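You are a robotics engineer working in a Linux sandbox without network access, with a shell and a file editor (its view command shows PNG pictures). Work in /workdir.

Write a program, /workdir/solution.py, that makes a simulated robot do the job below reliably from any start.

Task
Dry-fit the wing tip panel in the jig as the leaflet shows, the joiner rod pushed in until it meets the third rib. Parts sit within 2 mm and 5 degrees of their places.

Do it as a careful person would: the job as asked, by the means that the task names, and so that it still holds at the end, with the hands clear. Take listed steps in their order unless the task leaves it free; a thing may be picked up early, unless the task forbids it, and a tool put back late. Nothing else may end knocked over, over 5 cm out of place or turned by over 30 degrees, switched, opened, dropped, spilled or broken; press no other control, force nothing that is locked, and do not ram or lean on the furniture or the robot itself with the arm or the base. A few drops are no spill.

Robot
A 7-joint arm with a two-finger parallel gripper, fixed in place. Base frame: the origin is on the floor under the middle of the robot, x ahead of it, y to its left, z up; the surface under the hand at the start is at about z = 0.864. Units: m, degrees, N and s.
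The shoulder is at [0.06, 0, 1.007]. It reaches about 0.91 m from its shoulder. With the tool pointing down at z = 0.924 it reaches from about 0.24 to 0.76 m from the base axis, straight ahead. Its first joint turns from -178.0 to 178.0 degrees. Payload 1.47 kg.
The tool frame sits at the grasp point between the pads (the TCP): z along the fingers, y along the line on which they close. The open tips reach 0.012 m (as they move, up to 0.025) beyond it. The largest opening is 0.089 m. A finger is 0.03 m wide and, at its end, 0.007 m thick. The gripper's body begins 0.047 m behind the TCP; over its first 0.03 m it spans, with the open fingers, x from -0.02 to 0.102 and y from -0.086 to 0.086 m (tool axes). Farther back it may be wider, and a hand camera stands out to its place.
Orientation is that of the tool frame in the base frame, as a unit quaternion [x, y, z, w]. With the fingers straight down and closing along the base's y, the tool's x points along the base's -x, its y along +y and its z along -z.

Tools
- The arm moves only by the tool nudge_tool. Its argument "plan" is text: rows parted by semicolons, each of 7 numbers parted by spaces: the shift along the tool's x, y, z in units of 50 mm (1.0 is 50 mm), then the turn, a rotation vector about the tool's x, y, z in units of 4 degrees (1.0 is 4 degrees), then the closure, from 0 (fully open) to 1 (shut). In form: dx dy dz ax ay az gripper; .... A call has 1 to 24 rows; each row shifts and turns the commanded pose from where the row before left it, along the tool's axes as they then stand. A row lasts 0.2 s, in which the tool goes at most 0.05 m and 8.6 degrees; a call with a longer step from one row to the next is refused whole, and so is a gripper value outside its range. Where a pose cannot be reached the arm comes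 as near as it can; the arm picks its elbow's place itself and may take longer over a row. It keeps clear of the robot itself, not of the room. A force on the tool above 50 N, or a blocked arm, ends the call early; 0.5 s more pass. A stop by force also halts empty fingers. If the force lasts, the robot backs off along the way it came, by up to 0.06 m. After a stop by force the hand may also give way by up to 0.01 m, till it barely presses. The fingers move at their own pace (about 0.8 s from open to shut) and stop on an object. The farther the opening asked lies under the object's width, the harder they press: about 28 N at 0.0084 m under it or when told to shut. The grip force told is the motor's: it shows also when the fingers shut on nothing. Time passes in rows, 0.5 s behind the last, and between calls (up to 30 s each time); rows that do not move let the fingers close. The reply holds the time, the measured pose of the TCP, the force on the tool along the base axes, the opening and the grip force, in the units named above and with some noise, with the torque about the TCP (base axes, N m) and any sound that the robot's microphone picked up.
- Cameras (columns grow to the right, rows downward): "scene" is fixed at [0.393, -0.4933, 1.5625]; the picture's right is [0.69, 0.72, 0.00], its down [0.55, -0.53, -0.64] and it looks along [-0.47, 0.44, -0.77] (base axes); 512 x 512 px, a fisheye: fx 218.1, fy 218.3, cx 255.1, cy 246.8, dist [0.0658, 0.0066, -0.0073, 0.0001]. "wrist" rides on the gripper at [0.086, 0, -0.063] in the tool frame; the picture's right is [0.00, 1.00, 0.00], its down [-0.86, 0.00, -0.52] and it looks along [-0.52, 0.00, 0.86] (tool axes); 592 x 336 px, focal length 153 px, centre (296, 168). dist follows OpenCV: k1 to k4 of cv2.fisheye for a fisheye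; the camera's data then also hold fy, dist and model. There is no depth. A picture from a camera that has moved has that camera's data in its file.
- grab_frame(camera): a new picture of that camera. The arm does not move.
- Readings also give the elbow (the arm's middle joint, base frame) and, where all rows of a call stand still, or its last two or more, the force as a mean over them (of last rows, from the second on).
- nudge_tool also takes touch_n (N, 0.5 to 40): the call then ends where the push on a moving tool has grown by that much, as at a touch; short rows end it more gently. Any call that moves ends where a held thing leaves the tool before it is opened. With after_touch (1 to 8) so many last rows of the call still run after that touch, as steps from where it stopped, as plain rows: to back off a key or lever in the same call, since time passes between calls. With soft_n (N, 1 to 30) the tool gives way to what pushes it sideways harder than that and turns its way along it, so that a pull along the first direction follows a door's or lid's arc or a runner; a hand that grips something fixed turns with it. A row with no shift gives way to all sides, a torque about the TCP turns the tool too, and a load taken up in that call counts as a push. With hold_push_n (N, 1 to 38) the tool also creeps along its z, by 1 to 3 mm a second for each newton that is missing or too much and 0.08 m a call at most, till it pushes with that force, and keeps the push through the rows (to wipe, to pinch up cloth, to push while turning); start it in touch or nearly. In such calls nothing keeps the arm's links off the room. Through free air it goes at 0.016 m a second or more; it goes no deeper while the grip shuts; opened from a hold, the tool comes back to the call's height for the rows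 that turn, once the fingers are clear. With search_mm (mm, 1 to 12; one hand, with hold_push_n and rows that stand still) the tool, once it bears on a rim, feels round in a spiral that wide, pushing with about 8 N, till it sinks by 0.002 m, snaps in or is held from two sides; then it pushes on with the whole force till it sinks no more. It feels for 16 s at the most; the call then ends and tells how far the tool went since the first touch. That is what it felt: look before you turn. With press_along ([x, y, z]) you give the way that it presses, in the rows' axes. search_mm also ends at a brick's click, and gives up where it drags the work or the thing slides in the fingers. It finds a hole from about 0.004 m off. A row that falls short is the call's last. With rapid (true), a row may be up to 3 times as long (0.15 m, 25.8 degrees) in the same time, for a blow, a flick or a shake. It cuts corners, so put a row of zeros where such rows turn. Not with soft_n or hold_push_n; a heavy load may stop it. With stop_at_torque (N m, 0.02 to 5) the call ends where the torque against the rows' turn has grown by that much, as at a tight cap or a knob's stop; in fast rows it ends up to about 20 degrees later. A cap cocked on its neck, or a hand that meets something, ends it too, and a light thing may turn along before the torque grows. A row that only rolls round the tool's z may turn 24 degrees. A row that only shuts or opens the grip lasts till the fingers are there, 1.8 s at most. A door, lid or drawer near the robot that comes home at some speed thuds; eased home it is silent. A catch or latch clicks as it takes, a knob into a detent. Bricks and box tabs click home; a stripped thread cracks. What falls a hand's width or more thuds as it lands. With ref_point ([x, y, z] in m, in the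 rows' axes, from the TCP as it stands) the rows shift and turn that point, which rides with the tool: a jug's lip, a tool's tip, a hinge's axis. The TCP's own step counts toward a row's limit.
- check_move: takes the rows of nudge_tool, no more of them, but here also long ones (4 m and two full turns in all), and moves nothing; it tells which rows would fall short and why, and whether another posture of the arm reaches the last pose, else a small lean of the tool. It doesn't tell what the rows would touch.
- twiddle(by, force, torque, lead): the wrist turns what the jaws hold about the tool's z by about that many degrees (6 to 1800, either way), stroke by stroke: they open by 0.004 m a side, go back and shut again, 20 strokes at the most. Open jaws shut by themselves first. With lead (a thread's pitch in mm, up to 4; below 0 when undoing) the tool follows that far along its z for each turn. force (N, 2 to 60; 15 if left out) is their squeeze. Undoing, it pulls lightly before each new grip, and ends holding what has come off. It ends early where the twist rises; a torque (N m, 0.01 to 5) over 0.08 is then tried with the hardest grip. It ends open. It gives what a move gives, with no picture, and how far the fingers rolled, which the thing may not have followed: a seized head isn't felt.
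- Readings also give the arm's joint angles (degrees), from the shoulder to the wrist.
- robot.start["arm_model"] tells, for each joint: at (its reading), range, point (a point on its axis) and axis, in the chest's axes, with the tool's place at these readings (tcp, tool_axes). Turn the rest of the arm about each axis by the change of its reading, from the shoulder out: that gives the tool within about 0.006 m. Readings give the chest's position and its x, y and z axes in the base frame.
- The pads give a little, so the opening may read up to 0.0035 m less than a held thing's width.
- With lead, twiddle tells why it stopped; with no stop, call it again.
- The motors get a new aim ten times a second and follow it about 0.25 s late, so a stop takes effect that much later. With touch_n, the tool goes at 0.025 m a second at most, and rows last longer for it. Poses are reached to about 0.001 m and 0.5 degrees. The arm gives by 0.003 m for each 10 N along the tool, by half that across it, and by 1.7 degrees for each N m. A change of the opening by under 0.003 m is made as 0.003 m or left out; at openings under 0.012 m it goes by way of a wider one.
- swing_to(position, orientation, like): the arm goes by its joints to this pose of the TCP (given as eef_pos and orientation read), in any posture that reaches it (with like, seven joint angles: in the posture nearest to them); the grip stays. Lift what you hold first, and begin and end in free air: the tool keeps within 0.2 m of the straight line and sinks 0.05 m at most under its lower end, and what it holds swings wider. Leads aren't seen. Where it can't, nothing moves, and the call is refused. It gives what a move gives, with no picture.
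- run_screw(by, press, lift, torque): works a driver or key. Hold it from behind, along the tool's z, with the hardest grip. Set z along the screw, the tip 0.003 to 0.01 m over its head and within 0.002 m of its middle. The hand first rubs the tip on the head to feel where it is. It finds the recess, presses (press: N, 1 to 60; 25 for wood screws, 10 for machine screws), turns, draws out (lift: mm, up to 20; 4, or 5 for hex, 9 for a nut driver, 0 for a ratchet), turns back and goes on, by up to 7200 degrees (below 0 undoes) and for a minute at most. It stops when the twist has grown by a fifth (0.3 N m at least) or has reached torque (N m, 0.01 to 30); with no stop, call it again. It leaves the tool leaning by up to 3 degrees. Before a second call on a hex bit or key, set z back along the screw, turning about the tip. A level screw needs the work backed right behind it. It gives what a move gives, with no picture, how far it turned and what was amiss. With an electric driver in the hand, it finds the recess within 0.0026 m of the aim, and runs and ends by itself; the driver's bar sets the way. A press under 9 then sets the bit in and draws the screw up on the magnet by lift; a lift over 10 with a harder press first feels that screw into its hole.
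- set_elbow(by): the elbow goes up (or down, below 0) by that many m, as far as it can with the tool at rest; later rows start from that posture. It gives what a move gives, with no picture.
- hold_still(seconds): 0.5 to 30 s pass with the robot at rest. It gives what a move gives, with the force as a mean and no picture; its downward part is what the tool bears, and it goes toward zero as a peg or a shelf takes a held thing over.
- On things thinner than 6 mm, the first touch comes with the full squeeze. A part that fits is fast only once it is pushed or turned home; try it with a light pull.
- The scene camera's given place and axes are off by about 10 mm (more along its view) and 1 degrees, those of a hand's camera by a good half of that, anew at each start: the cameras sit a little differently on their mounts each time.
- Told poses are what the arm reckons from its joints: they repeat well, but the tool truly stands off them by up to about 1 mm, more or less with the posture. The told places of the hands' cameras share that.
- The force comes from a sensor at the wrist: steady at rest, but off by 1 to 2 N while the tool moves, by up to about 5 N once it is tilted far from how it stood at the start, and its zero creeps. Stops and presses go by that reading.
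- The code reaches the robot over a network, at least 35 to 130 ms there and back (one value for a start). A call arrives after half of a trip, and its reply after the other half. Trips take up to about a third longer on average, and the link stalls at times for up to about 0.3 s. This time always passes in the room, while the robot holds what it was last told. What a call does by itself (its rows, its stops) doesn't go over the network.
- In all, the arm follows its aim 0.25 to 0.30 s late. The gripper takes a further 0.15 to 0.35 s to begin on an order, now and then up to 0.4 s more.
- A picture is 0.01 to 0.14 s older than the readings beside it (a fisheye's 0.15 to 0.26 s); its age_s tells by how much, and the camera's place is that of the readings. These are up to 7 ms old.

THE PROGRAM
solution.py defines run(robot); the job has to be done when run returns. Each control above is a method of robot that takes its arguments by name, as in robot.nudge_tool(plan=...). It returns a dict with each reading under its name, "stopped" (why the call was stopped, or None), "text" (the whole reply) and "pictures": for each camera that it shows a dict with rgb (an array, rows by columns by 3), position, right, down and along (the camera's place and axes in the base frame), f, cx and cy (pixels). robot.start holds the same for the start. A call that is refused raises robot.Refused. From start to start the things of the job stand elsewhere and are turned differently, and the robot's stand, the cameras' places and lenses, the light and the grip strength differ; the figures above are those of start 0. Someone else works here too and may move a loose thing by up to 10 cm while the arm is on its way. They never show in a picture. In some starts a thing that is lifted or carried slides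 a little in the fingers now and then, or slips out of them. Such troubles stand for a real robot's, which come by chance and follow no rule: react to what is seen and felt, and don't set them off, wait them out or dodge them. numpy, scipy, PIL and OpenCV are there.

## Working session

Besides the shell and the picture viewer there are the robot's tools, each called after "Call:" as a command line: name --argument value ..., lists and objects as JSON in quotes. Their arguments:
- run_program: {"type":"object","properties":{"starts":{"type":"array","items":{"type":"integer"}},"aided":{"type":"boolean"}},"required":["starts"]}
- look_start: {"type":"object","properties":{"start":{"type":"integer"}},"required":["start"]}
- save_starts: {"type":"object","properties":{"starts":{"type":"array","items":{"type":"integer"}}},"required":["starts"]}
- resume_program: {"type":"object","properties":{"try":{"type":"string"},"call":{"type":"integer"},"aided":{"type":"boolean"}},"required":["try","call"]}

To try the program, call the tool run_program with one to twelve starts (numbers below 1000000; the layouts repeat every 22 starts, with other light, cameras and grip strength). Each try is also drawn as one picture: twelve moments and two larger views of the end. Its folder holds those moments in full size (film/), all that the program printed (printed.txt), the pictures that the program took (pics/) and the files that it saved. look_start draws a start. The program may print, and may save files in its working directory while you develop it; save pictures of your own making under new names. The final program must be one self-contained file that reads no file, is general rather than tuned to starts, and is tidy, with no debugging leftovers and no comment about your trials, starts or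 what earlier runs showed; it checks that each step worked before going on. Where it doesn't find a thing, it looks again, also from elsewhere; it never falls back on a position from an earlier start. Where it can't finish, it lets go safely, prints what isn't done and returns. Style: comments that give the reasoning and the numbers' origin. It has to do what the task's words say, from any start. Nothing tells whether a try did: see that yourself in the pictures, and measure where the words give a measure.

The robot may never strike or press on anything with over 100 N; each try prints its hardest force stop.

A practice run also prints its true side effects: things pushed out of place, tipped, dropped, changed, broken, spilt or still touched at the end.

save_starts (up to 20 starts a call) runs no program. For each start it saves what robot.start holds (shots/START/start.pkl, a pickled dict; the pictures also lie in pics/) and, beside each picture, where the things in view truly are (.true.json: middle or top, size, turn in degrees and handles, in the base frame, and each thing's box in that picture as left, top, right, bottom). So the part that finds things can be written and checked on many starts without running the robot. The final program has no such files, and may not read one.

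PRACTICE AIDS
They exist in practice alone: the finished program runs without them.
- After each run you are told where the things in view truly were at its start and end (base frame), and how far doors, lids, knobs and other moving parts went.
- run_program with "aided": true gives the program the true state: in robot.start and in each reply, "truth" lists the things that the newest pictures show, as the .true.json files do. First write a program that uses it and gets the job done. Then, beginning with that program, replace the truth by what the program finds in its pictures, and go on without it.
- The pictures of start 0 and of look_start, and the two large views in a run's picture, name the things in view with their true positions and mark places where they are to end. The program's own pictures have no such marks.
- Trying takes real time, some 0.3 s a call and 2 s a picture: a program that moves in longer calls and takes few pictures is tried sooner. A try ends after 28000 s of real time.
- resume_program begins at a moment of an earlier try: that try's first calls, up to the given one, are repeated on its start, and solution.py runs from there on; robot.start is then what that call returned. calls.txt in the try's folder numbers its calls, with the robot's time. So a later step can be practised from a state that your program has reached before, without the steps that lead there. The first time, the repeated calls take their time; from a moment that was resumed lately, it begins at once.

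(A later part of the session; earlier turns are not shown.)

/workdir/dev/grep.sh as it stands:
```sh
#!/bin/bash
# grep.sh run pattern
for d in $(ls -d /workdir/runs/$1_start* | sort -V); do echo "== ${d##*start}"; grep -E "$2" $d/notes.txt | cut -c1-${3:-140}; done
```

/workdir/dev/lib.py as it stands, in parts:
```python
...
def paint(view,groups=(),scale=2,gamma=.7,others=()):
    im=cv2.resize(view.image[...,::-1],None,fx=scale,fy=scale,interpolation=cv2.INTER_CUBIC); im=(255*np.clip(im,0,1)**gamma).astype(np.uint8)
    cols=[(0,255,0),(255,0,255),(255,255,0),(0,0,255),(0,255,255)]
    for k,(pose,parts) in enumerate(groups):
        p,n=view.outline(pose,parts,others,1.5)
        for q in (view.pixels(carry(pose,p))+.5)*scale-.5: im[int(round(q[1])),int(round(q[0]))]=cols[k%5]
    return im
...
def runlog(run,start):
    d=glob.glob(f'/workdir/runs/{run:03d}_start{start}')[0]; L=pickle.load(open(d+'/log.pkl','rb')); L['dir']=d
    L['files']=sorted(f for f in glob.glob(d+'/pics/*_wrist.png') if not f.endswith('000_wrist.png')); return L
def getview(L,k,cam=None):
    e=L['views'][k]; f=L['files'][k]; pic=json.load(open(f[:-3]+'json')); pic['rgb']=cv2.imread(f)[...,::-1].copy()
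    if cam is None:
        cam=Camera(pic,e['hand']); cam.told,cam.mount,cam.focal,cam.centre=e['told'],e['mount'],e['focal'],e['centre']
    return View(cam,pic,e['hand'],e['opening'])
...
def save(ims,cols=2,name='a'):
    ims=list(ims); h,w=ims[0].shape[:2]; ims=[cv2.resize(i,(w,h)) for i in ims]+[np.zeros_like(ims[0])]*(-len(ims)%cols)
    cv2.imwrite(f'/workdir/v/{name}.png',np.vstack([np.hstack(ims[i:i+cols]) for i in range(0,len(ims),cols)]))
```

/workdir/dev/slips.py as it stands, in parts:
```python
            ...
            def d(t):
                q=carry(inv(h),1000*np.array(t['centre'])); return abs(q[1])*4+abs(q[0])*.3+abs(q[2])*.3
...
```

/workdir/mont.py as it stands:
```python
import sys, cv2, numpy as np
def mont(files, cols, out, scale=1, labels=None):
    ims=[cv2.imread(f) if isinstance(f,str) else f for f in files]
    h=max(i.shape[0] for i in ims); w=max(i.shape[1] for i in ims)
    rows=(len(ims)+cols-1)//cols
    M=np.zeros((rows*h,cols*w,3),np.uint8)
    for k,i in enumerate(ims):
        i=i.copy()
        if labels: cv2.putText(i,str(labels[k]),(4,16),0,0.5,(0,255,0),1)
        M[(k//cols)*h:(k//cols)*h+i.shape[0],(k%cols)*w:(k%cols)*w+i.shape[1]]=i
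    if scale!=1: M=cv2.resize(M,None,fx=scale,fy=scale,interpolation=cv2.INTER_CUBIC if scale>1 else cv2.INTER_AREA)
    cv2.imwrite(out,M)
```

Call:
run_program --starts '[15,17,28,31,32,33,34,35,36,37]' --aided true

```text
start 15: the program ran to its end; ended at 319 s after 207 calls; force stops 0; side effects: none; picture: runs/028_start15/film.png
truly, at the start (base frame, m): slotted main spar middle [0.237, 0.378, 0.884], turned -44.0 degrees; notched trailing edge middle [0.261, 0.402, 0.886], turned -44.0 degrees; bored root rib middle [0.515, 0.133, 0.886], turned -61.0 degrees; bored root rib middle [0.474, 0.207, 0.886], turned -61.0 degrees; outer rib middle [0.461, 0.231, 0.886], turned -61.0 degrees; outer rib middle [0.488, 0.182, 0.886], turned -61.0 degrees; outer rib middle [0.502, 0.158, 0.886], turned -61.0 degrees; outer rib middle [0.529, 0.109, 0.886], turned -61.0 degrees; slotted tip block middle [0.174, 0.71, 0.877], turned -123.0 degrees; leading edge dowel middle [0.204, 0.344, 0.883], turned -44.0 degrees; square top spar middle [0.221, 0.361, 0.883], turned -44.0 degrees; carbon joiner rod middle [0.038, 0.619, 0.884], turned -20.0 degrees; rib holder middle [0.493, 0.169, 0.872], turned -61.0 degrees; stick rest middle [0.236, 0.376, 0.873], turned -44.0 degrees; wing panel leaflet middle [0.578, 0.616, 1.179], turned -45.0 degrees
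truly, at the end (base frame, m): slotted main spar middle [0.35, 0.463, 0.889], turned -45.0 degrees; notched trailing edge middle [0.426, 0.539, 0.884], turned -45.0 degrees; bored root rib middle [0.516, 0.133, 0.886], turned -61.0 degrees; bored root rib middle [0.475, 0.207, 0.886], turned -61.0 degrees; outer rib middle [0.461, 0.231, 0.886], turned -61.0 degrees; outer rib middle [0.488, 0.182, 0.886], turned -61.0 degrees; outer rib middle [0.502, 0.158, 0.886], turned -61.0 degrees; outer rib middle [0.529, 0.109, 0.886], turned -61.0 degrees; slotted tip block middle [0.187, 0.728, 0.877], turned -123.0 degrees; leading edge dowel middle [0.179, 0.32, 0.867], turned -43.0 degrees; square top spar middle [0.211, 0.354, 0.884], turned -35.0 degrees; carbon joiner rod middle [0.038, 0.62, 0.884], turned -20.0 degrees; joiner rest middle [0.039, 0.62, 0.873], turned -20.0 degrees; stick rest middle [0.237, 0.377, 0.873], turned -44.0 degrees; balsa sheet middle [0.174, 0.909, 0.872], turned -43.0 degrees; balsa sheet middle [0.171, 0.928, 0.869], turned -44.0 degrees
truly, parts that move: upper right workbench drawer slides from 0 (shut) to 300 (open) mm: 0 at the start, 0 to 0 on the way, 0 at the end; lower right workbench drawer slides from 0 (shut) to 300 (open) mm: 0 at the start, 0 to 0 on the way, 0 at the end; upper left workbench drawer slides from 0 (shut) to 300 (open) mm: 0 at the start, 0 to 0 on the way, 0 at the end

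start 17: the program ran to its end; ended at 296 s after 207 calls; force stops 0; side effects: none; picture: runs/028_start17/film.png
truly, at the start (base frame, m): slotted main spar middle [0.175, 0.431, 0.884], turned -52.0 degrees; notched trailing edge middle [0.202, 0.452, 0.886], turned -52.0 degrees; bored root rib middle [0.522, 0.392, 0.886], turned -44.0 degrees; bored root rib middle [0.462, 0.451, 0.886], turned -44.0 degrees; outer rib middle [0.442, 0.471, 0.886], turned -44.0 degrees; outer rib middle [0.482, 0.432, 0.886], turned -44.0 degrees; outer rib middle [0.502, 0.412, 0.886], turned -44.0 degrees; outer rib middle [0.542, 0.373, 0.886], turned -44.0 degrees; slotted tip block middle [-0.084, 0.769, 0.877], turned 125.0 degrees; leading edge dowel middle [0.137, 0.402, 0.883], turned -52.0 degrees; square top spar middle [0.156, 0.416, 0.883], turned -52.0 degrees; carbon joiner rod middle [0.02, 0.707, 0.884], turned -63.0 degrees; stick rest middle [0.173, 0.43, 0.873], turned -52.0 degrees; wing panel leaflet middle [0.476, 0.717, 1.179], turned -45.0 degrees; joiner rest middle [0.021, 0.707, 0.873], turned -63.0 degrees; rib holder middle [0.491, 0.42, 0.872], turned -44.0 degrees
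truly, at the end (base frame, m): slotted main spar middle [0.244, 0.569, 0.889], turned -45.0 degrees; notched trailing edge middle [0.319, 0.645, 0.884], turned -45.0 degrees; bored root rib middle [0.522, 0.392, 0.886], turned -44.0 degrees; bored root rib middle [0.462, 0.452, 0.886], turned -44.0 degrees; outer rib middle [0.442, 0.471, 0.886], turned -44.0 degrees; outer rib middle [0.482, 0.432, 0.886], turned -44.0 degrees; outer rib middle [0.502, 0.412, 0.886], turned -44.0 degrees; outer rib middle [0.542, 0.373, 0.886], turned -44.0 degrees; slotted tip block middle [-0.077, 0.749, 0.874], turned 163.0 degrees; leading edge dowel middle [0.137, 0.4, 0.883], turned -52.0 degrees; square top spar middle [0.176, 0.434, 0.885], turned -45.0 degrees; carbon joiner rod middle [0.042, 0.719, 0.879], turned -31.0 degrees; joiner rest middle [0.021, 0.708, 0.873], turned -66.0 degrees; balsa sheet middle [0.067, 1.015, 0.872], turned -43.0 degrees; balsa sheet middle [0.065, 1.035, 0.869], turned -44.0 degrees; stick rest middle [0.173, 0.429, 0.873], turned -52.0 degrees

start 28: the program ran to its end; ended at 187 s after 123 calls; force stops 0; side effects: none; picture: runs/028_start28/film.png
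truly, at the start (base frame, m): slotted main spar middle [0.153, 0.453, 0.884], turned -38.0 degrees; notched trailing edge middle [0.174, 0.48, 0.886], turned -38.0 degrees; bored root rib middle [0.409, 0.267, 0.886], turned -48.0 degrees; bored root rib middle [0.353, 0.33, 0.886], turned -48.0 degrees; outer rib middle [0.334, 0.351, 0.886], turned -48.0 degrees; outer rib middle [0.371, 0.309, 0.886], turned -48.0 degrees; outer rib middle [0.39, 0.288, 0.886], turned -48.0 degrees; outer rib middle [0.427, 0.246, 0.886], turned -48.0 degrees; slotted tip block middle [0.032, 0.757, 0.877], turned 6.0 degrees; leading edge dowel middle [0.124, 0.416, 0.883], turned -38.0 degrees; square top spar middle [0.139, 0.434, 0.883], turned -38.0 degrees; carbon joiner rod middle [-0.068, 0.633, 0.884], turned -38.0 degrees; stick rest middle [0.152, 0.452, 0.873], turned -38.0 degrees; rib holder middle [0.379, 0.297, 0.872], turned -48.0 degrees
truly, at the end (base frame, m): slotted main spar middle [0.152, 0.454, 0.884], turned -38.0 degrees; notched trailing edge middle [0.174, 0.48, 0.886], turned -38.0 degrees; outer rib middle [0.332, 0.353, 0.886], turned -48.0 degrees; slotted tip block middle [0.031, 0.758, 0.877], turned 7.0 degrees; leading edge dowel middle [0.124, 0.416, 0.883], turned -38.0 degrees; square top spar middle [0.139, 0.434, 0.883], turned -38.0 degrees; carbon joiner rod middle [-0.067, 0.647, 0.879], turned -18.0 degrees; joiner rest middle [-0.068, 0.634, 0.873], turned -38.0 degrees; stick rest middle [0.152, 0.452, 0.873], turned -38.0 degrees; balsa sheet middle [0.067, 1.015, 0.872], turned -43.0 degrees; balsa sheet middle [0.065, 1.035, 0.869], turned -44.0 degrees; wing panel leaflet middle [0.476, 0.717, 1.179], turned -45.0 degrees

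start 31: the program ran to its end; ended at 209 s after 136 calls; force stops 0; side effects: none; picture: runs/028_start31/film.png
truly, at the start (base frame, m): slotted main spar middle [0.289, 0.392, 0.884], turned -52.0 degrees; notched trailing edge middle [0.315, 0.413, 0.886], turned -52.0 degrees; bored root rib middle [0.582, 0.19, 0.886], turned -27.0 degrees; bored root rib middle [0.507, 0.228, 0.886], turned -27.0 degrees; outer rib middle [0.482, 0.241, 0.886], turned -27.0 degrees; outer rib middle [0.532, 0.216, 0.886], turned -27.0 degrees; outer rib middle [0.557, 0.203, 0.886], turned -27.0 degrees; outer rib middle [0.607, 0.178, 0.886], turned -27.0 degrees; slotted tip block middle [0.066, 0.771, 0.877], turned -99.0 degrees; leading edge dowel middle [0.251, 0.363, 0.883], turned -52.0 degrees; square top spar middle [0.27, 0.377, 0.883], turned -52.0 degrees; carbon joiner rod middle [0.152, 0.631, 0.884], turned -59.0 degrees; rib holder middle [0.543, 0.207, 0.872], turned -27.0 degrees; stick rest middle [0.287, 0.391, 0.873], turned -52.0 degrees
truly, at the end (base frame, m): slotted main spar middle [0.289, 0.393, 0.884], turned -52.0 degrees; notched trailing edge middle [0.315, 0.413, 0.886], turned -52.0 degrees; bored root rib middle [0.581, 0.19, 0.886], turned -27.0 degrees; bored root rib middle [0.507, 0.229, 0.886], turned -27.0 degrees; outer rib middle [0.482, 0.241, 0.886], turned -27.0 degrees; outer rib middle [0.531, 0.216, 0.886], turned -27.0 degrees; outer rib middle [0.556, 0.203, 0.886], turned -27.0 degrees; outer rib middle [0.606, 0.178, 0.886], turned -27.0 degrees; slotted tip block middle [0.061, 0.756, 0.874], turned -95.0 degrees; leading edge dowel middle [0.252, 0.363, 0.883], turned -52.0 degrees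; square top spar middle [0.27, 0.377, 0.883], turned -52.0 degrees; carbon joiner rod middle [0.155, 0.628, 0.884], turned -59.0 degrees; joiner rest middle [0.154, 0.632, 0.873], turned -59.0 degrees; balsa sheet middle [0.209, 0.945, 0.872], turned -43.0 degrees; balsa sheet middle [0.207, 0.964, 0.869], turned -44.0 degrees; balsa sheet middle [0.205, 0.983, 0.866], turned -46.0 degrees
truly, parts that move: upper left workbench drawer slides from 0 (shut) to 300 (open) mm: 0 at the start, 0 to 0 on the way, 0 at the end

start 32: the program ran to its end; ended at 308 s after 215 calls; force stops 0; side effects: none; picture: runs/028_start32/film.png
truly, at the start (base frame, m): slotted main spar middle [0.19, 0.489, 0.884], turned -54.0 degrees; notched trailing edge middle [0.217, 0.508, 0.886], turned -54.0 degrees; bored root rib middle [0.541, 0.274, 0.886], turned -80.0 degrees; bored root rib middle [0.527, 0.356, 0.886], turned -80.0 degrees; outer rib middle [0.522, 0.384, 0.886], turned -80.0 degrees; outer rib middle [0.532, 0.329, 0.886], turned -80.0 degrees; outer rib middle [0.536, 0.301, 0.886], turned -80.0 degrees; outer rib middle [0.546, 0.246, 0.886], turned -80.0 degrees; slotted tip block middle [0.12, 0.768, 0.877], turned -101.0 degrees; leading edge dowel middle [0.151, 0.461, 0.883], turned -54.0 degrees; square top spar middle [0.17, 0.475, 0.883], turned -54.0 degrees; carbon joiner rod middle [-0.004, 0.654, 0.884], turned -58.0 degrees; rib holder middle [0.532, 0.315, 0.872], turned -80.0 degrees; stick rest middle [0.188, 0.487, 0.873], turned -54.0 degrees
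truly, at the end (base frame, m): slotted main spar middle [0.314, 0.57, 0.889], turned -45.0 degrees; notched trailing edge middle [0.39, 0.645, 0.884], turned -45.0 degrees; bored root rib middle [0.542, 0.273, 0.886], turned -80.0 degrees; bored root rib middle [0.526, 0.357, 0.886], turned -80.0 degrees; outer rib middle [0.522, 0.384, 0.886], turned -80.0 degrees; outer rib middle [0.532, 0.329, 0.886], turned -80.0 degrees; outer rib middle [0.536, 0.301, 0.886], turned -80.0 degrees; outer rib middle [0.546, 0.246, 0.886], turned -80.0 degrees; slotted tip block middle [0.114, 0.747, 0.877], turned -112.0 degrees; leading edge dowel middle [0.135, 0.448, 0.878], turned -39.0 degrees; square top spar middle [0.161, 0.468, 0.884], turned -46.0 degrees; carbon joiner rod middle [-0.001, 0.653, 0.884], turned -57.0 degrees; joiner rest middle [-0.002, 0.654, 0.873], turned -58.0 degrees; stick rest middle [0.188, 0.487, 0.873], turned -54.0 degrees; balsa sheet middle [0.138, 1.015, 0.872], turned -43.0 degrees; balsa sheet middle [0.136, 1.035, 0.869], turned -44.0 degrees

start 33: the program ran to its end; ended at 211 s after 135 calls; force stops 0; side effects: none; picture: runs/028_start33/film.png
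truly, at the start (base frame, m): slotted main spar middle [0.26, 0.336, 0.884], turned -46.0 degrees; notched trailing edge middle [0.284, 0.359, 0.886], turned -46.0 degrees; bored root rib middle [0.563, 0.184, 0.886], turned -68.0 degrees; bored root rib middle [0.532, 0.262, 0.886], turned -68.0 degrees; outer rib middle [0.521, 0.288, 0.886], turned -68.0 degrees; outer rib middle [0.542, 0.236, 0.886], turned -68.0 degrees; outer rib middle [0.553, 0.21, 0.886], turned -68.0 degrees; outer rib middle [0.574, 0.158, 0.886], turned -68.0 degrees; slotted tip block middle [-0.013, 0.719, 0.877], turned -47.0 degrees; leading edge dowel middle [0.226, 0.303, 0.883], turned -46.0 degrees; square top spar middle [0.242, 0.319, 0.883], turned -46.0 degrees; carbon joiner rod middle [0.084, 0.576, 0.884], turned -79.0 degrees; rib holder middle [0.545, 0.222, 0.872], turned -68.0 degrees; stick rest middle [0.258, 0.335, 0.873], turned -46.0 degrees; wing panel leaflet middle [0.582, 0.611, 1.179], turned -45.0 degrees
truly, at the end (base frame, m): slotted main spar middle [0.259, 0.336, 0.884], turned -46.0 degrees; notched trailing edge middle [0.284, 0.359, 0.886], turned -46.0 degrees; bored root rib middle [0.564, 0.184, 0.886], turned -68.0 degrees; bored root rib middle [0.531, 0.261, 0.886], turned -68.0 degrees; outer rib middle [0.521, 0.288, 0.886], turned -68.0 degrees; outer rib middle [0.542, 0.236, 0.886], turned -68.0 degrees; outer rib middle [0.553, 0.21, 0.886], turned -68.0 degrees; outer rib middle [0.574, 0.158, 0.886], turned -68.0 degrees; slotted tip block middle [-0.023, 0.813, 0.877], turned -43.0 degrees; leading edge dowel middle [0.225, 0.303, 0.883], turned -46.0 degrees; square top spar middle [0.242, 0.319, 0.883], turned -46.0 degrees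; carbon joiner rod middle [0.08, 0.578, 0.885], turned -85.0 degrees; joiner rest middle [0.085, 0.576, 0.873], turned -79.0 degrees; balsa sheet middle [0.174, 0.909, 0.872], turned -43.0 degrees; balsa sheet middle [0.171, 0.928, 0.869], turned -44.0 degrees; balsa sheet middle [0.169, 0.948, 0.866], turned -46.0 degrees

start 34: the program ran to its end; ended at 210 s after 129 calls; force stops 0; side effects: none; picture: runs/028_start34/film.png
truly, at the start (base frame, m): slotted main spar middle [0.295, 0.378, 0.884], turned -49.0 degrees; notched trailing edge middle [0.32, 0.401, 0.886], turned -49.0 degrees; bored root rib middle [0.561, 0.178, 0.886], turned -64.0 degrees; bored root rib middle [0.524, 0.253, 0.886], turned -64.0 degrees; outer rib middle [0.512, 0.278, 0.886], turned -64.0 degrees; outer rib middle [0.537, 0.228, 0.886], turned -64.0 degrees; outer rib middle [0.549, 0.203, 0.886], turned -64.0 degrees; outer rib middle [0.573, 0.152, 0.886], turned -64.0 degrees; slotted tip block middle [0.202, 0.717, 0.877], turned 163.0 degrees; leading edge dowel middle [0.259, 0.347, 0.883], turned -49.0 degrees; square top spar middle [0.277, 0.362, 0.883], turned -49.0 degrees; carbon joiner rod middle [0.095, 0.588, 0.884], turned -12.0 degrees; rib holder middle [0.54, 0.214, 0.872], turned -64.0 degrees; stick rest middle [0.293, 0.377, 0.873], turned -49.0 degrees
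truly, at the end (base frame, m): slotted main spar middle [0.295, 0.378, 0.884], turned -49.0 degrees; notched trailing edge middle [0.32, 0.4, 0.886], turned -49.0 degrees; bored root rib middle [0.561, 0.177, 0.886], turned -64.0 degrees; bored root rib middle [0.524, 0.253, 0.886], turned -64.0 degrees; outer rib middle [0.512, 0.278, 0.886], turned -64.0 degrees; outer rib middle [0.536, 0.228, 0.886], turned -64.0 degrees; outer rib middle [0.549, 0.203, 0.886], turned -64.0 degrees; outer rib middle [0.573, 0.152, 0.886], turned -64.0 degrees; slotted tip block middle [0.239, 0.696, 0.874], turned -168.0 degrees; leading edge dowel middle [0.259, 0.347, 0.883], turned -49.0 degrees; square top spar middle [0.277, 0.362, 0.883], turned -49.0 degrees; carbon joiner rod middle [0.097, 0.589, 0.884], turned -14.0 degrees; joiner rest middle [0.096, 0.589, 0.873], turned -12.0 degrees; stick rest middle [0.293, 0.377, 0.873], turned -49.0 degrees; balsa sheet middle [0.209, 0.945, 0.872], turned -43.0 degrees; upper right workbench drawer middle [0.354, 0.47, 0.72], slid to 0.0 (shut 0.0, open 0.3)
truly, parts that move: upper right workbench drawer slides from 0 (shut) to 300 (open) mm: 0 at the start, 0 to 0 on the way, 0 at the end; lower right workbench drawer slides from 0 (shut) to 300 (open) mm: 0 at the start, 0 to 0 on the way, 0 at the end; upper left workbench drawer slides from 0 (shut) to 300 (open) mm: 0 at the start, 0 to 0 on the way, 0 at the end

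start 35: the program ran to its end; ended at 317 s after 221 calls; force stops 0; side effects: none; picture: runs/028_start35/film.png
truly, at the start (base frame, m): slotted main spar middle [0.214, 0.398, 0.884], turned -39.0 degrees; notched trailing edge middle [0.236, 0.425, 0.886], turned -39.0 degrees; bored root rib middle [0.603, 0.257, 0.886], turned -57.0 degrees; bored root rib middle [0.557, 0.328, 0.886], turned -57.0 degrees; outer rib middle [0.541, 0.351, 0.886], turned -57.0 degrees; outer rib middle [0.572, 0.304, 0.886], turned -57.0 degrees; outer rib middle [0.588, 0.281, 0.886], turned -57.0 degrees; outer rib middle [0.618, 0.234, 0.886], turned -57.0 degrees; slotted tip block middle [0.096, 0.764, 0.877], turned 35.0 degrees; leading edge dowel middle [0.184, 0.362, 0.883], turned -39.0 degrees; square top spar middle [0.199, 0.38, 0.883], turned -39.0 degrees; stick rest middle [0.213, 0.397, 0.873], turned -39.0 degrees; wing panel leaflet middle [0.556, 0.639, 1.179], turned -47.0 degrees; rib holder middle [0.578, 0.291, 0.872], turned -57.0 degrees; waxed paper carton middle [0.615, 0.502, 0.889], turned -51.0 degrees
truly, at the end (base frame, m): slotted main spar middle [0.314, 0.499, 0.889], turned -45.0 degrees; notched trailing edge middle [0.39, 0.574, 0.884], turned -45.0 degrees; bored root rib middle [0.603, 0.258, 0.886], turned -56.0 degrees; bored root rib middle [0.556, 0.327, 0.886], turned -57.0 degrees; outer rib middle [0.541, 0.351, 0.886], turned -57.0 degrees; outer rib middle [0.572, 0.304, 0.886], turned -57.0 degrees; outer rib middle [0.588, 0.281, 0.886], turned -57.0 degrees; outer rib middle [0.618, 0.234, 0.886], turned -57.0 degrees; slotted tip block middle [0.12, 0.776, 0.877], turned 43.0 degrees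; leading edge dowel middle [0.181, 0.362, 0.883], turned -40.0 degrees; square top spar middle [0.198, 0.379, 0.883], turned -40.0 degrees; carbon joiner rod middle [0.006, 0.616, 0.879], turned -75.0 degrees; joiner rest middle [0.019, 0.622, 0.873], turned -52.0 degrees; balsa sheet middle [0.138, 0.945, 0.872], turned -43.0 degrees; balsa sheet middle [0.136, 0.964, 0.869], turned -44.0 degrees; balsa sheet middle [0.134, 0.983, 0.866], turned -46.0 degrees
truly, parts that move: upper right workbench drawer slides from 0 (shut) to 300 (open) mm: 0 at the start, 0 to 0 on the way, 0 at the end; lower right workbench drawer slides from 0 (shut) to 300 (open) mm: 0 at the start, 0 to 0 on the way, 0 at the end; upper left workbench drawer slides from 0 (shut) to 300 (open) mm: 0 at the start, 0 to 0 on the way, 0 at the end

start 36: the program ran to its end; ended at 179 s after 125 calls; force stops 0; side effects: none; picture: runs/028_start36/film.png
truly, at the start (base frame, m): slotted main spar middle [0.273, 0.423, 0.884], turned -45.0 degrees; notched trailing edge middle [0.297, 0.447, 0.886], turned -45.0 degrees; bored root rib middle [0.632, 0.252, 0.886], turned -16.0 degrees; bored root rib middle [0.552, 0.275, 0.886], turned -16.0 degrees; outer rib middle [0.525, 0.283, 0.886], turned -16.0 degrees; outer rib middle [0.579, 0.267, 0.886], turned -16.0 degrees; outer rib middle [0.605, 0.259, 0.886], turned -16.0 degrees; outer rib middle [0.659, 0.244, 0.886], turned -16.0 degrees; slotted tip block middle [0.156, 0.689, 0.877], turned -103.0 degrees; leading edge dowel middle [0.239, 0.389, 0.883], turned -45.0 degrees; square top spar middle [0.256, 0.406, 0.883], turned -45.0 degrees; rib holder middle [0.591, 0.261, 0.872], turned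 -16.0 degrees; stick rest middle [0.271, 0.421, 0.873], turned -45.0 degrees
truly, at the end (base frame, m): slotted main spar middle [0.273, 0.423, 0.884], turned -45.0 degrees; notched trailing edge middle [0.297, 0.447, 0.886], turned -45.0 degrees; bored root rib middle [0.632, 0.251, 0.886], turned -16.0 degrees; bored root rib middle [0.552, 0.275, 0.886], turned -16.0 degrees; outer rib middle [0.525, 0.283, 0.886], turned -16.0 degrees; outer rib middle [0.578, 0.267, 0.886], turned -16.0 degrees; outer rib middle [0.605, 0.259, 0.886], turned -16.0 degrees; outer rib middle [0.659, 0.244, 0.886], turned -16.0 degrees; slotted tip block middle [0.153, 0.669, 0.874], turned -103.0 degrees; leading edge dowel middle [0.239, 0.389, 0.883], turned -45.0 degrees; square top spar middle [0.256, 0.406, 0.883], turned -45.0 degrees; carbon joiner rod middle [0.08, 0.636, 0.884], turned -61.0 degrees; joiner rest middle [0.082, 0.633, 0.873], turned -60.0 degrees; stick rest middle [0.271, 0.421, 0.873], turned -45.0 degrees; balsa sheet middle [0.209, 0.945, 0.872], turned -43.0 degrees; balsa sheet middle [0.207, 0.964, 0.869], turned -44.0 degrees
truly, parts that move: upper right workbench drawer slides from 0 (shut) to 300 (open) mm: 0 at the start, 0 to 0 on the way, 0 at the end

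start 37: the program ran to its end; ended at 259 s after 173 calls; force stops 0; side effects: none; picture: runs/028_start37/film.png
truly, at the start (base frame, m): slotted main spar middle [0.237, 0.378, 0.884], turned -44.0 degrees; notched trailing edge middle [0.261, 0.402, 0.886], turned -44.0 degrees; bored root rib middle [0.515, 0.133, 0.886], turned -61.0 degrees; bored root rib middle [0.474, 0.207, 0.886], turned -61.0 degrees; outer rib middle [0.461, 0.231, 0.886], turned -61.0 degrees; outer rib middle [0.488, 0.182, 0.886], turned -61.0 degrees; outer rib middle [0.502, 0.158, 0.886], turned -61.0 degrees; outer rib middle [0.529, 0.109, 0.886], turned -61.0 degrees; slotted tip block middle [0.174, 0.71, 0.877], turned -123.0 degrees; leading edge dowel middle [0.204, 0.344, 0.883], turned -44.0 degrees; square top spar middle [0.221, 0.361, 0.883], turned -44.0 degrees; carbon joiner rod middle [0.038, 0.619, 0.884], turned -20.0 degrees; rib holder middle [0.493, 0.169, 0.872], turned -61.0 degrees
truly, at the end (base frame, m): slotted main spar middle [0.35, 0.463, 0.889], turned -45.0 degrees; notched trailing edge middle [0.262, 0.401, 0.886], turned -44.0 degrees; bored root rib middle [0.515, 0.133, 0.886], turned -61.0 degrees; bored root rib middle [0.475, 0.207, 0.886], turned -61.0 degrees; outer rib middle [0.461, 0.231, 0.886], turned -61.0 degrees; outer rib middle [0.488, 0.182, 0.886], turned -61.0 degrees; outer rib middle [0.502, 0.158, 0.886], turned -61.0 degrees; outer rib middle [0.529, 0.109, 0.886], turned -61.0 degrees; slotted tip block middle [0.126, 0.756, 0.874], turned -113.0 degrees; leading edge dowel middle [0.204, 0.344, 0.883], turned -44.0 degrees; square top spar middle [0.221, 0.36, 0.883], turned -44.0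 degrees; carbon joiner rod middle [0.045, 0.646, 0.879], turned 20.0 degrees; joiner rest middle [0.039, 0.62, 0.873], turned -20.0 degrees; balsa sheet middle [0.174, 0.909, 0.872], turned -43.0 degrees; balsa sheet middle [0.171, 0.928, 0.869], turned -44.0 degrees; balsa sheet middle [0.169, 0.948, 0.866], turned -46.0 degrees
truly, parts that move: upper right workbench drawer slides from 0 (shut) to 300 (open) mm: 0 at the start, 0 to 0 on the way, 0 at the end; lower right workbench drawer slides from 0 (shut) to 300 (open) mm: 0 at the start, 0 to 0 on the way, 0 at the end; upper left workbench drawer slides from 0 (shut) to 300 (open) mm: 0 at the start, 0 to 0 on the way, 0 at the end
```

```bash
cd /workdir; python3 dev/slips.py 28 2>&1 | grep -E "MOVED|^[0-9]" | grep -v "gave up" | cut -c1-150 | head; dev/grep.sh 028 "survey|Trouble" 110 | tr '\n' ' ' | sed 's/== /\n/g; s/  */ /g'; python3 - <<'E'
exec(open('/workdir/dev/lib.py').read())
ims=[]
for n,name,j in ((32,'leading edge dowel',0),(32,'square top spar',1),(17,'joiner rod',0),(37,'joiner rod',2),(34,'tip block',0),(15,'leading edge dowel',2)):
    L=runlog(28,n); d=[d for d in L['drops'] if d['part'] in name][0]; ims.append(paint(getview(L,d['first']+j),scale=1))
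save(ims)
E
```

```text
15 survey [374.55 487.95 880.39 -45.05 0. 0. ] [-11.71 0.4 -17.94 -0.04 0.04 -0.04] 
17 survey [268.61 594.07 880.1 -44.99 0. 0. ] [-2.59 -3.46 -3.04 0.06 -0.94 0.08] 
28 survey [268. 594.13 880. -45. 0. 0. ] [ 2.19 0.16 -7.2 0.44 -0.58 -0.02] 
31 survey [410.68 523.31 880.4 -45.14 0. 0. ] [-4.42 1.53 4.16 0.31 0.32 0.3 ] 
32 survey [339.33 593.98 879.7 -45.03 0. 0. ] [-1.51 -0.5 -0.79 0.17 0.54 0.1 ] raise Trouble(f"the arm did not get through ({stopped or 'out of reach'})") <run_path>.Trouble: the arm did not get through (out of reach) 
33 survey [374.45 487.93 879.9 -44.96 0. 0. ] [ 5.1 2.28 -4.73 -0.77 -0.02 -0.43] 
34 survey [409.8 523.34 879.5 -45. 0. 0. ] [-5.12 3.57 -4.98 0.37 -0.22 0.36] 
35 survey [338.64 523.43 879.9 -45. 0. 0. ] [-5.36 0.06 4.71 0.49 -0.45 0.13] 
36 survey [410.74 522.71 880.4 -45.08 0. 0. ] [ -4.96 0.43 -10.65 0.01 0.41 0.1 ] 
37 survey [374.63 487.7 880.2 -44.98 0. 0. ] [ 0.93 -2.41 6.11 -0.31 0.08 -0.18] 
```

View /workdir/v/a.png

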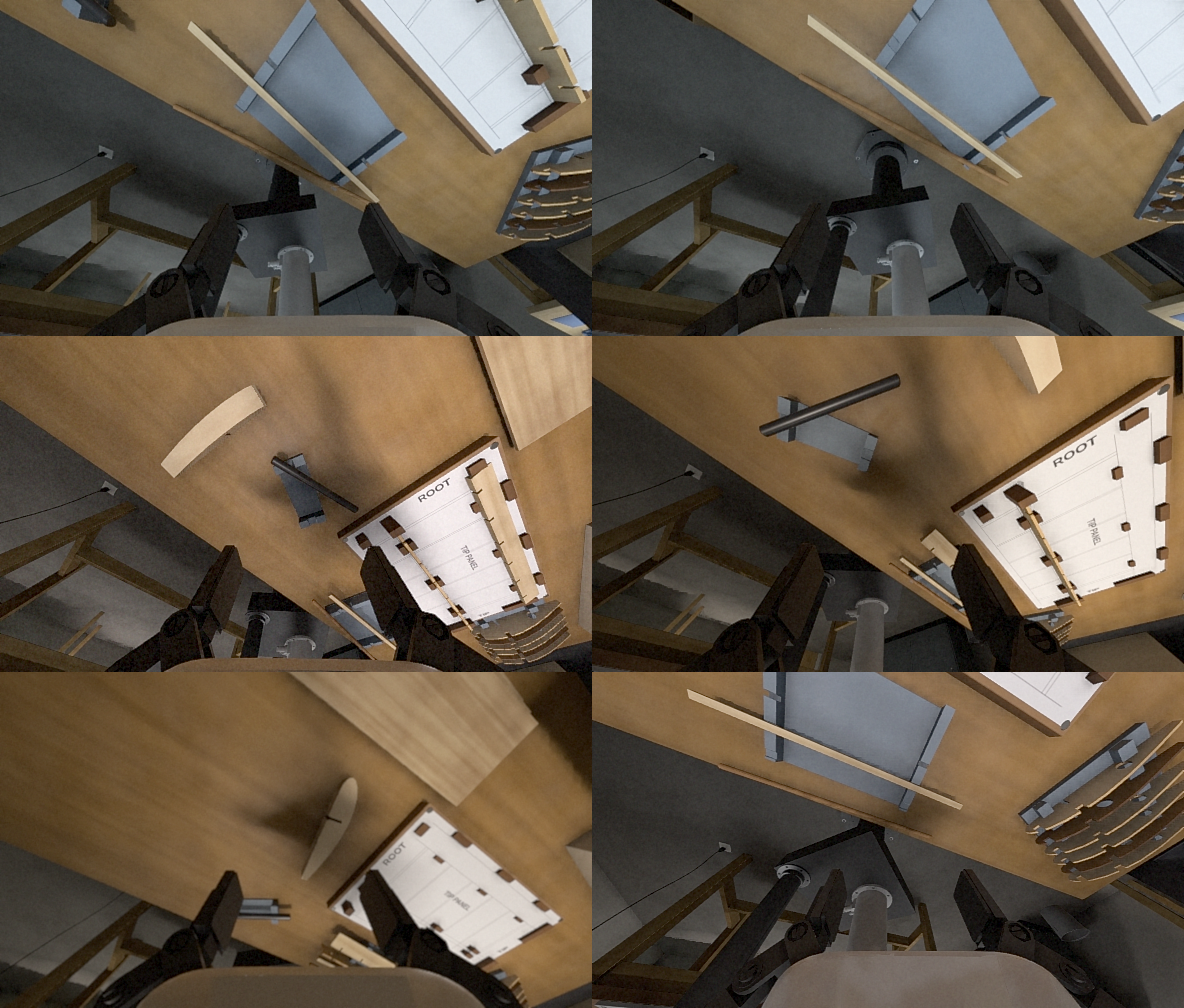

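```bash
cd /workdir; ls; wc -l src/*.py exp/*.py; cat go.sh build.sh; cat src/10_geometry.py src/20_kit.py
```

```text
__pycache__
build.sh
dev
exp
go.sh
mont.py
old
pics
rect.py
runs
shots
solution.py
src
start0
v
  121 src/10_geometry.py
   88 src/20_kit.py
  281 src/30_vision.py
  164 src/40_arm.py
  220 src/50_job.py
  223 src/60_fit.py
   49 src/90_debug.py
   12 exp/e1.py
   32 exp/e2.py
   20 exp/e3.py
   14 exp/e4.py
   24 exp/e5.py
   12 exp/e6.py
   24 exp/e7.py
 1284 total
#!/bin/bash
# go.sh [run state]: build, for a fresh start or for a resume; prints the call number
cd /workdir
if [ -n "$1" ]; then echo "RESUME = ('$1', '$2')" > /tmp/r.py; t=$(grep "KEEP $2 " runs/$1/notes.txt | awk '{print $4}'); awk -v t=$t '$2==t {print; exit}' runs/$1/calls.txt; else echo "RESUME = None" > /tmp/r.py; fi
./build.sh /tmp/r.py exp/${EXP:-e5}.py
#!/bin/bash
# build.sh main.py : program parts + debug hooks + an experiment
cd /workdir; cat src/[1-7]*.py src/90_debug.py "$@" > solution.py; python3 -m py_compile solution.py
"""Dry-fits a model wing's tip panel in its jig, in the order of the leaflet.

Lengths are in mm and angles in degrees; a pose is a 4 x 4 matrix with its z axis up.
"""
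from collections import namedtuple

import cv2
import numpy as np
from numpy.linalg import inv, norm
from scipy.spatial.transform import Rotation


class Trouble(Exception):
    """A step did not work out; the text says what was seen or felt."""


class Dropped(Trouble):
    """A part has left the fingers."""


# ---------------------------------------------------------------- poses

def frame(x=0.0, y=0.0, z=0.0, yaw=0.0, pitch=0.0, roll=0.0):
    pose = np.eye(4)
    pose[:3, :3] = Rotation.from_euler("ZYX", [yaw, pitch, roll], degrees=True).as_matrix()
    pose[:3, 3] = x, y, z
    return pose


def twist(six):
    """The pose for a shift and a rotation vector."""
    pose = np.eye(4)
    pose[:3, :3] = Rotation.from_rotvec(six[3:], degrees=True).as_matrix()
    pose[:3, 3] = six[:3]
    return pose


def untwist(pose):
    return np.r_[pose[:3, 3], Rotation.from_matrix(pose[:3, :3]).as_rotvec(degrees=True)]


def carry(pose, points):
    return np.asarray(points, float) @ pose[:3, :3].T + pose[:3, 3]


def angles(pose):
    """Yaw, pitch and roll, as frame takes them."""
    return Rotation.from_matrix(pose[:3, :3]).as_euler("ZYX", degrees=True)


def level(pose, z=None):
    """The same place and heading without any tilt."""
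    return frame(pose[0, 3], pose[1, 3], pose[2, 3] if z is None else z, angles(pose)[0])


def wrap(angle):
    return (angle + 180) % 360 - 180


# ---------------------------------------------------------------- solids

class Prism:
    """An outline drawn out along one axis. The outline is given in the two axes that follow
    that one (y z, z x or x y); the far cap may slope along the outline's second axis."""

    def __init__(self, outline, axis, low, high, slope=0.0):
        flat = np.array(outline, float)
        after = np.roll(flat, -1, axis=0)
        if np.sum(flat[:, 0] * after[:, 1] - flat[:, 1] * after[:, 0]) < 0:
            flat = flat[::-1]
        self.outline, self.low, self.high, self.slope = flat, low, high, slope
        self.sides = np.roll(flat, -1, axis=0) - flat
        self.order = [(axis + 1) % 3, (axis + 2) % 3, axis]

        count = len(flat)
        near = np.c_[flat, np.full(count, low)]
        far = np.c_[flat, high + slope * flat[:, 1]]
        out = np.c_[self.sides[:, 1], -self.sides[:, 0], np.zeros(count)]
        out /= norm(out, axis=1, keepdims=True)
        under, over = np.tile([0, 0, -1.0], (count, 1)), np.tile([0, -slope, 1.0], (count, 1))
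        # An edge is its two ends and the normals of the two faces that meet in it.
        edges = np.vstack([np.stack([near, np.roll(near, -1, axis=0), out, under], axis=1),
                           np.stack([far, np.roll(far, -1, axis=0), out, over], axis=1),
                           np.stack([near, far, out, np.roll(out, 1, axis=0)], axis=1)])
        self.edges = edges[..., np.argsort(self.order)]
        self.bounds = np.array([near.min(axis=0), far.max(axis=0)])

    def blocks(self, starts, ways):
        """Which of these rays pass through the solid."""
        starts, ways = starts[:, self.order], ways[:, self.order] + 1e-12
        spans = (self.bounds[:, None] - starts) / ways
        near = np.flatnonzero(np.maximum(spans.min(axis=0).max(axis=1), 0) < spans.max(axis=0).min(axis=1))
        blocked = np.zeros(len(starts), bool)
        if len(near):
            start, way = starts[near, None], ways[near, None]
            gap = self.outline - start[..., :2]
            across = way[..., 0] * self.sides[:, 1] - way[..., 1] * self.sides[:, 0] + 1e-12
            run = (gap[..., 0] * self.sides[:, 1] - gap[..., 1] * self.sides[:, 0]) / across
            share = (gap[..., 0] * way[..., 1] - gap[..., 1] * way[..., 0]) / across
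            wall = (share >= 0) & (share < 1)
            hit = start + run[..., None] * way
            between = (hit[..., 2] > self.low) & (hit[..., 2] < self.high + self.slope * hit[..., 1])
            blocked[near] = (wall & between & (run > 0)).any(axis=1)
            # A cap is met inside the outline if an odd number of walls lies beyond that point.
            for height, slope in ((self.low, 0.0), (self.high, self.slope)):
                cap = (height + slope * start[..., 1] - start[..., 2]) / (way[..., 2] - slope * way[..., 1])
                blocked[near] |= (cap[:, 0] > 0) & ((wall & (run > cap)).sum(axis=1) % 2 == 1)
        return blocked


def box(x0, x1, y0, y1, z0, z1):
    return Prism([(x0, y0), (x1, y0), (x1, y1), (x0, y1)], 2, z0, z1)


def round_bar(length, diameter):
    turn = np.radians(np.arange(0, 360, 15))
    return Prism(diameter / 2 * np.c_[np.cos(turn), np.sin(turn)], 0, -length / 2, length / 2)


# A shape is a list of prisms; a body is a shape at a pose.
Body = namedtuple("Body", "shape pose")


# ---------------------------------------------------------------- the kit
# All sizes were measured in close pictures of the parts. The jig's frame has its origin in the
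# middle of the plan, x from root to tip and y from the leading to the trailing edge.

BENCH_Z = 864.0                  # the task's figure; the fingertips feel for the true height
BOARD = 16.3                     # the plan lies this far over the bench
CLEAR = 75.0                     # at this height over the bench a held part passes over the finished panel
STATIONS = (-125, -75, -25, 25, 75, 125)
SPAR_Y = -35.0
RIB_Y = -10.0                    # a rib's middle; its slot is 25 ahead of that
BORE = (-11.0, 12.3)             # y and z of the holes for the rod


def clamp_jaw(x, side):
    section = [(1.8, 0), (11, 0), (11, 8.8), (3.3, 8.8), (1.8, 6.8)]
    return Prism([(SPAR_Y + side * y, z) for y, z in section], 0, x - 8, x + 8)


JIG = [box(-165, 165, -95, 95, -0.01, 0),
       box(-159.3, -148.1, -42.8, -27.2, 0, 25.7), box(-159.3, -148.1, -80.8, -67.2, 0, 17.7),
       box(-159.3, -148.1, 63.1, 79, 0, 4.5),
       box(148.1, 159.3, 29.1, 79, 0, 4.5), box(148.1, 159.3, -64.9, -23, 0, 9.7)]
for _x in (-100, 0, 100):
    JIG += [clamp_jaw(_x, 1), clamp_jaw(_x, -1),
            box(_x - 8, _x + 8, 52.1, 58.6, 0, 3.4), box(_x - 15, _x + 15, 85.6, 94.8, 0, 4.4)]


def notched(depth_from, depth_to):
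    """The six notches along one side of a 295 mm stick, as (x, depth) corners."""
    corners = [(-147.5, depth_from)]
    for x in STATIONS:
        corners += [(x - 1.8, depth_from), (x - 1.8, depth_to), (x + 1.8, depth_to), (x + 1.8, depth_from)]
    return corners + [(147.5, depth_from)]


# Flat parts have their origin in the middle of the underside, round ones on the axis.
SPAR = [Prism([(z, x) for x, z in notched(18, 9)] + [(0, 147.5), (0, -147.5)], 1, -1.5, 1.5)]
TRAILING_EDGE = [Prism(notched(-13, -6.3) + [(147.5, 13), (-147.5, 13)], 2, 0, 4.5, slope=-7 / 26)]
TOP_SPAR = [box(-136.5, 136.5, -3, 3, 0, 6)]
DOWEL = [round_bar(273, 6)]
ROD = [round_bar(130, 10)]

_CHIN = [(-45, 0), (-57, 0.6), (-66, 1.5), (-72.5, 4.6), (-75, 8.9), (-72.5, 12.6), (-67.4, 17)]
_CHEEK = [(-60.6, 20.5), (-55, 22.7), (-47, 24.8), (-38, 26.2), (-28.3, 26.9)]
_BACK = [(-21.7, 27), (-10, 26.4), (0, 25.2), (15, 22.6), (30, 19), (45, 14.8), (60, 10.2)]
RIB = [Prism(_CHIN + [(-67.4, 10.5), (-60.6, 10.5)] + _CHEEK + [(-28.3, 21), (-21.7, 21)] + _BACK
             + [(75, 5), (75, 0), (-23.3, 0), (-23.3, 9), (-26.7, 9), (-26.7, 0)], 0, -1.5, 1.5)]
# The tip block has the ribs' outline and origin, without the notches and the end of the tail.
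TIP_BLOCK = [Prism(_CHIN + _CHEEK + _BACK + [(68, 7.8), (68, 0), (-23.1, 0), (-23.1, 18.5), (-26.9, 18.5), (-26.9, 0)],
                   0, -10, 10)]

# The three grey-blue stands, each with its origin on the bench.
RIB_HOLDER = [box(-90, 90, -65.2, 59.4, 0, 7.7), box(-90, 90, -51.5, -42, 7.7, 15.7), box(-90, 90, 29, 41, 7.7, 15.7)]
STICK_REST = [box(-80, 80, -54, 50, 0, 3), box(-80, -70, -54, 50, 3, 17.6), box(70, 80, -54, 50, 3, 17.6)]
_FORK = [(-17.3, 3), (17.3, 3), (17.3, 18), (5.5, 18), (5.5, 14.6), (-5.5, 14.6), (-5.5, 18), (-17.3, 18)]
ROD_REST = [box(-45.3, 45.3, -17.3, 17.3, 0, 3), Prism(_FORK, 0, -45.3, -35.3), Prism(_FORK, 0, 35.3, 45.3)]

# A stand: its shape, the room that it takes with its parts, the size and height of the patch of colour
# that it makes from above, and how it may be turned against that patch. The tip block lies on the
# bare bench and is its own patch.
Stand = namedtuple("Stand", "name shape extent patch height yaws")
STICKS = Stand("stick rest", STICK_REST, (300, 115), (160, 90), 10, (0, 180))
RIBS = Stand("rib holder", RIB_HOLDER, (185, 155), (175, 120), 10, (0, 180))
JOINER = Stand("joiner rest", ROD_REST, (135, 40), (90, 35), 8, (0,))
BARE = Stand("tip block", [], (25, 155), (140, 20), 20, (90, 270))
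STANDS = [STICKS, RIBS, JOINER, BARE]

# A part: where it lies on its stand, the hand's pose on it, its width between the fingers, and how much
# wider they open for it.
Part = namedtuple("Part", "name shape stand stored grip width play", defaults=[11])
# Sticks are taken 50 mm from the jig's middle, where neither clamps nor ribs are in the way.
MAIN_SPAR = Part("main spar", SPAR, STICKS, frame(0, 0, 10.8), frame(-50, 0, 9.5, 180), 3)
EDGE = Part("trailing edge", TRAILING_EDGE, STICKS, frame(0, 33.9, 17.6), frame(50, 0, -1.2, 180), 26)
NOSE = Part("leading edge dowel", DOWEL, STICKS, frame(0, -46.9, 19.3), frame(roll=12) @ frame(-39.5, 0, -5, 180), 6)
CAP = Part("top spar", TOP_SPAR, STICKS, frame(0, -23.9, 16.2), frame(-39.5, 0, -1, 180), 6)
# Ribs are taken just behind the slot, with the hand leaning 10 degrees to reach the root stations.
HELD_RIBS = [Part(f"rib {slot + 1} of the holder", RIB, RIBS, frame(28 * slot - 70, 0, 8.2),
                  frame(0, 0, 6, 90, -10), 3) for slot in range(6)]
# The block ends up against the last rib, so the fingers may take its crown only.
BLOCK = Part("tip block", TIP_BLOCK, BARE, frame(), frame(0, -22, 20.5, 90), 20, 16)
# The rod is taken behind the fork of its rest, which lets it pass both bores in one grip.
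JOINER_ROD = Part("joiner rod", ROD, JOINER, frame(0, 0, 19.6), frame(-63, 0, -5), 10)
PARTS = [MAIN_SPAR, EDGE, *HELD_RIBS, BLOCK, NOSE, CAP, JOINER_ROD]

# Ways to move a part in search of its seat: along the jig, across it and round the upright.
ALONG, ACROSS, ROUND = np.eye(6)[[0, 1, 5]]
```

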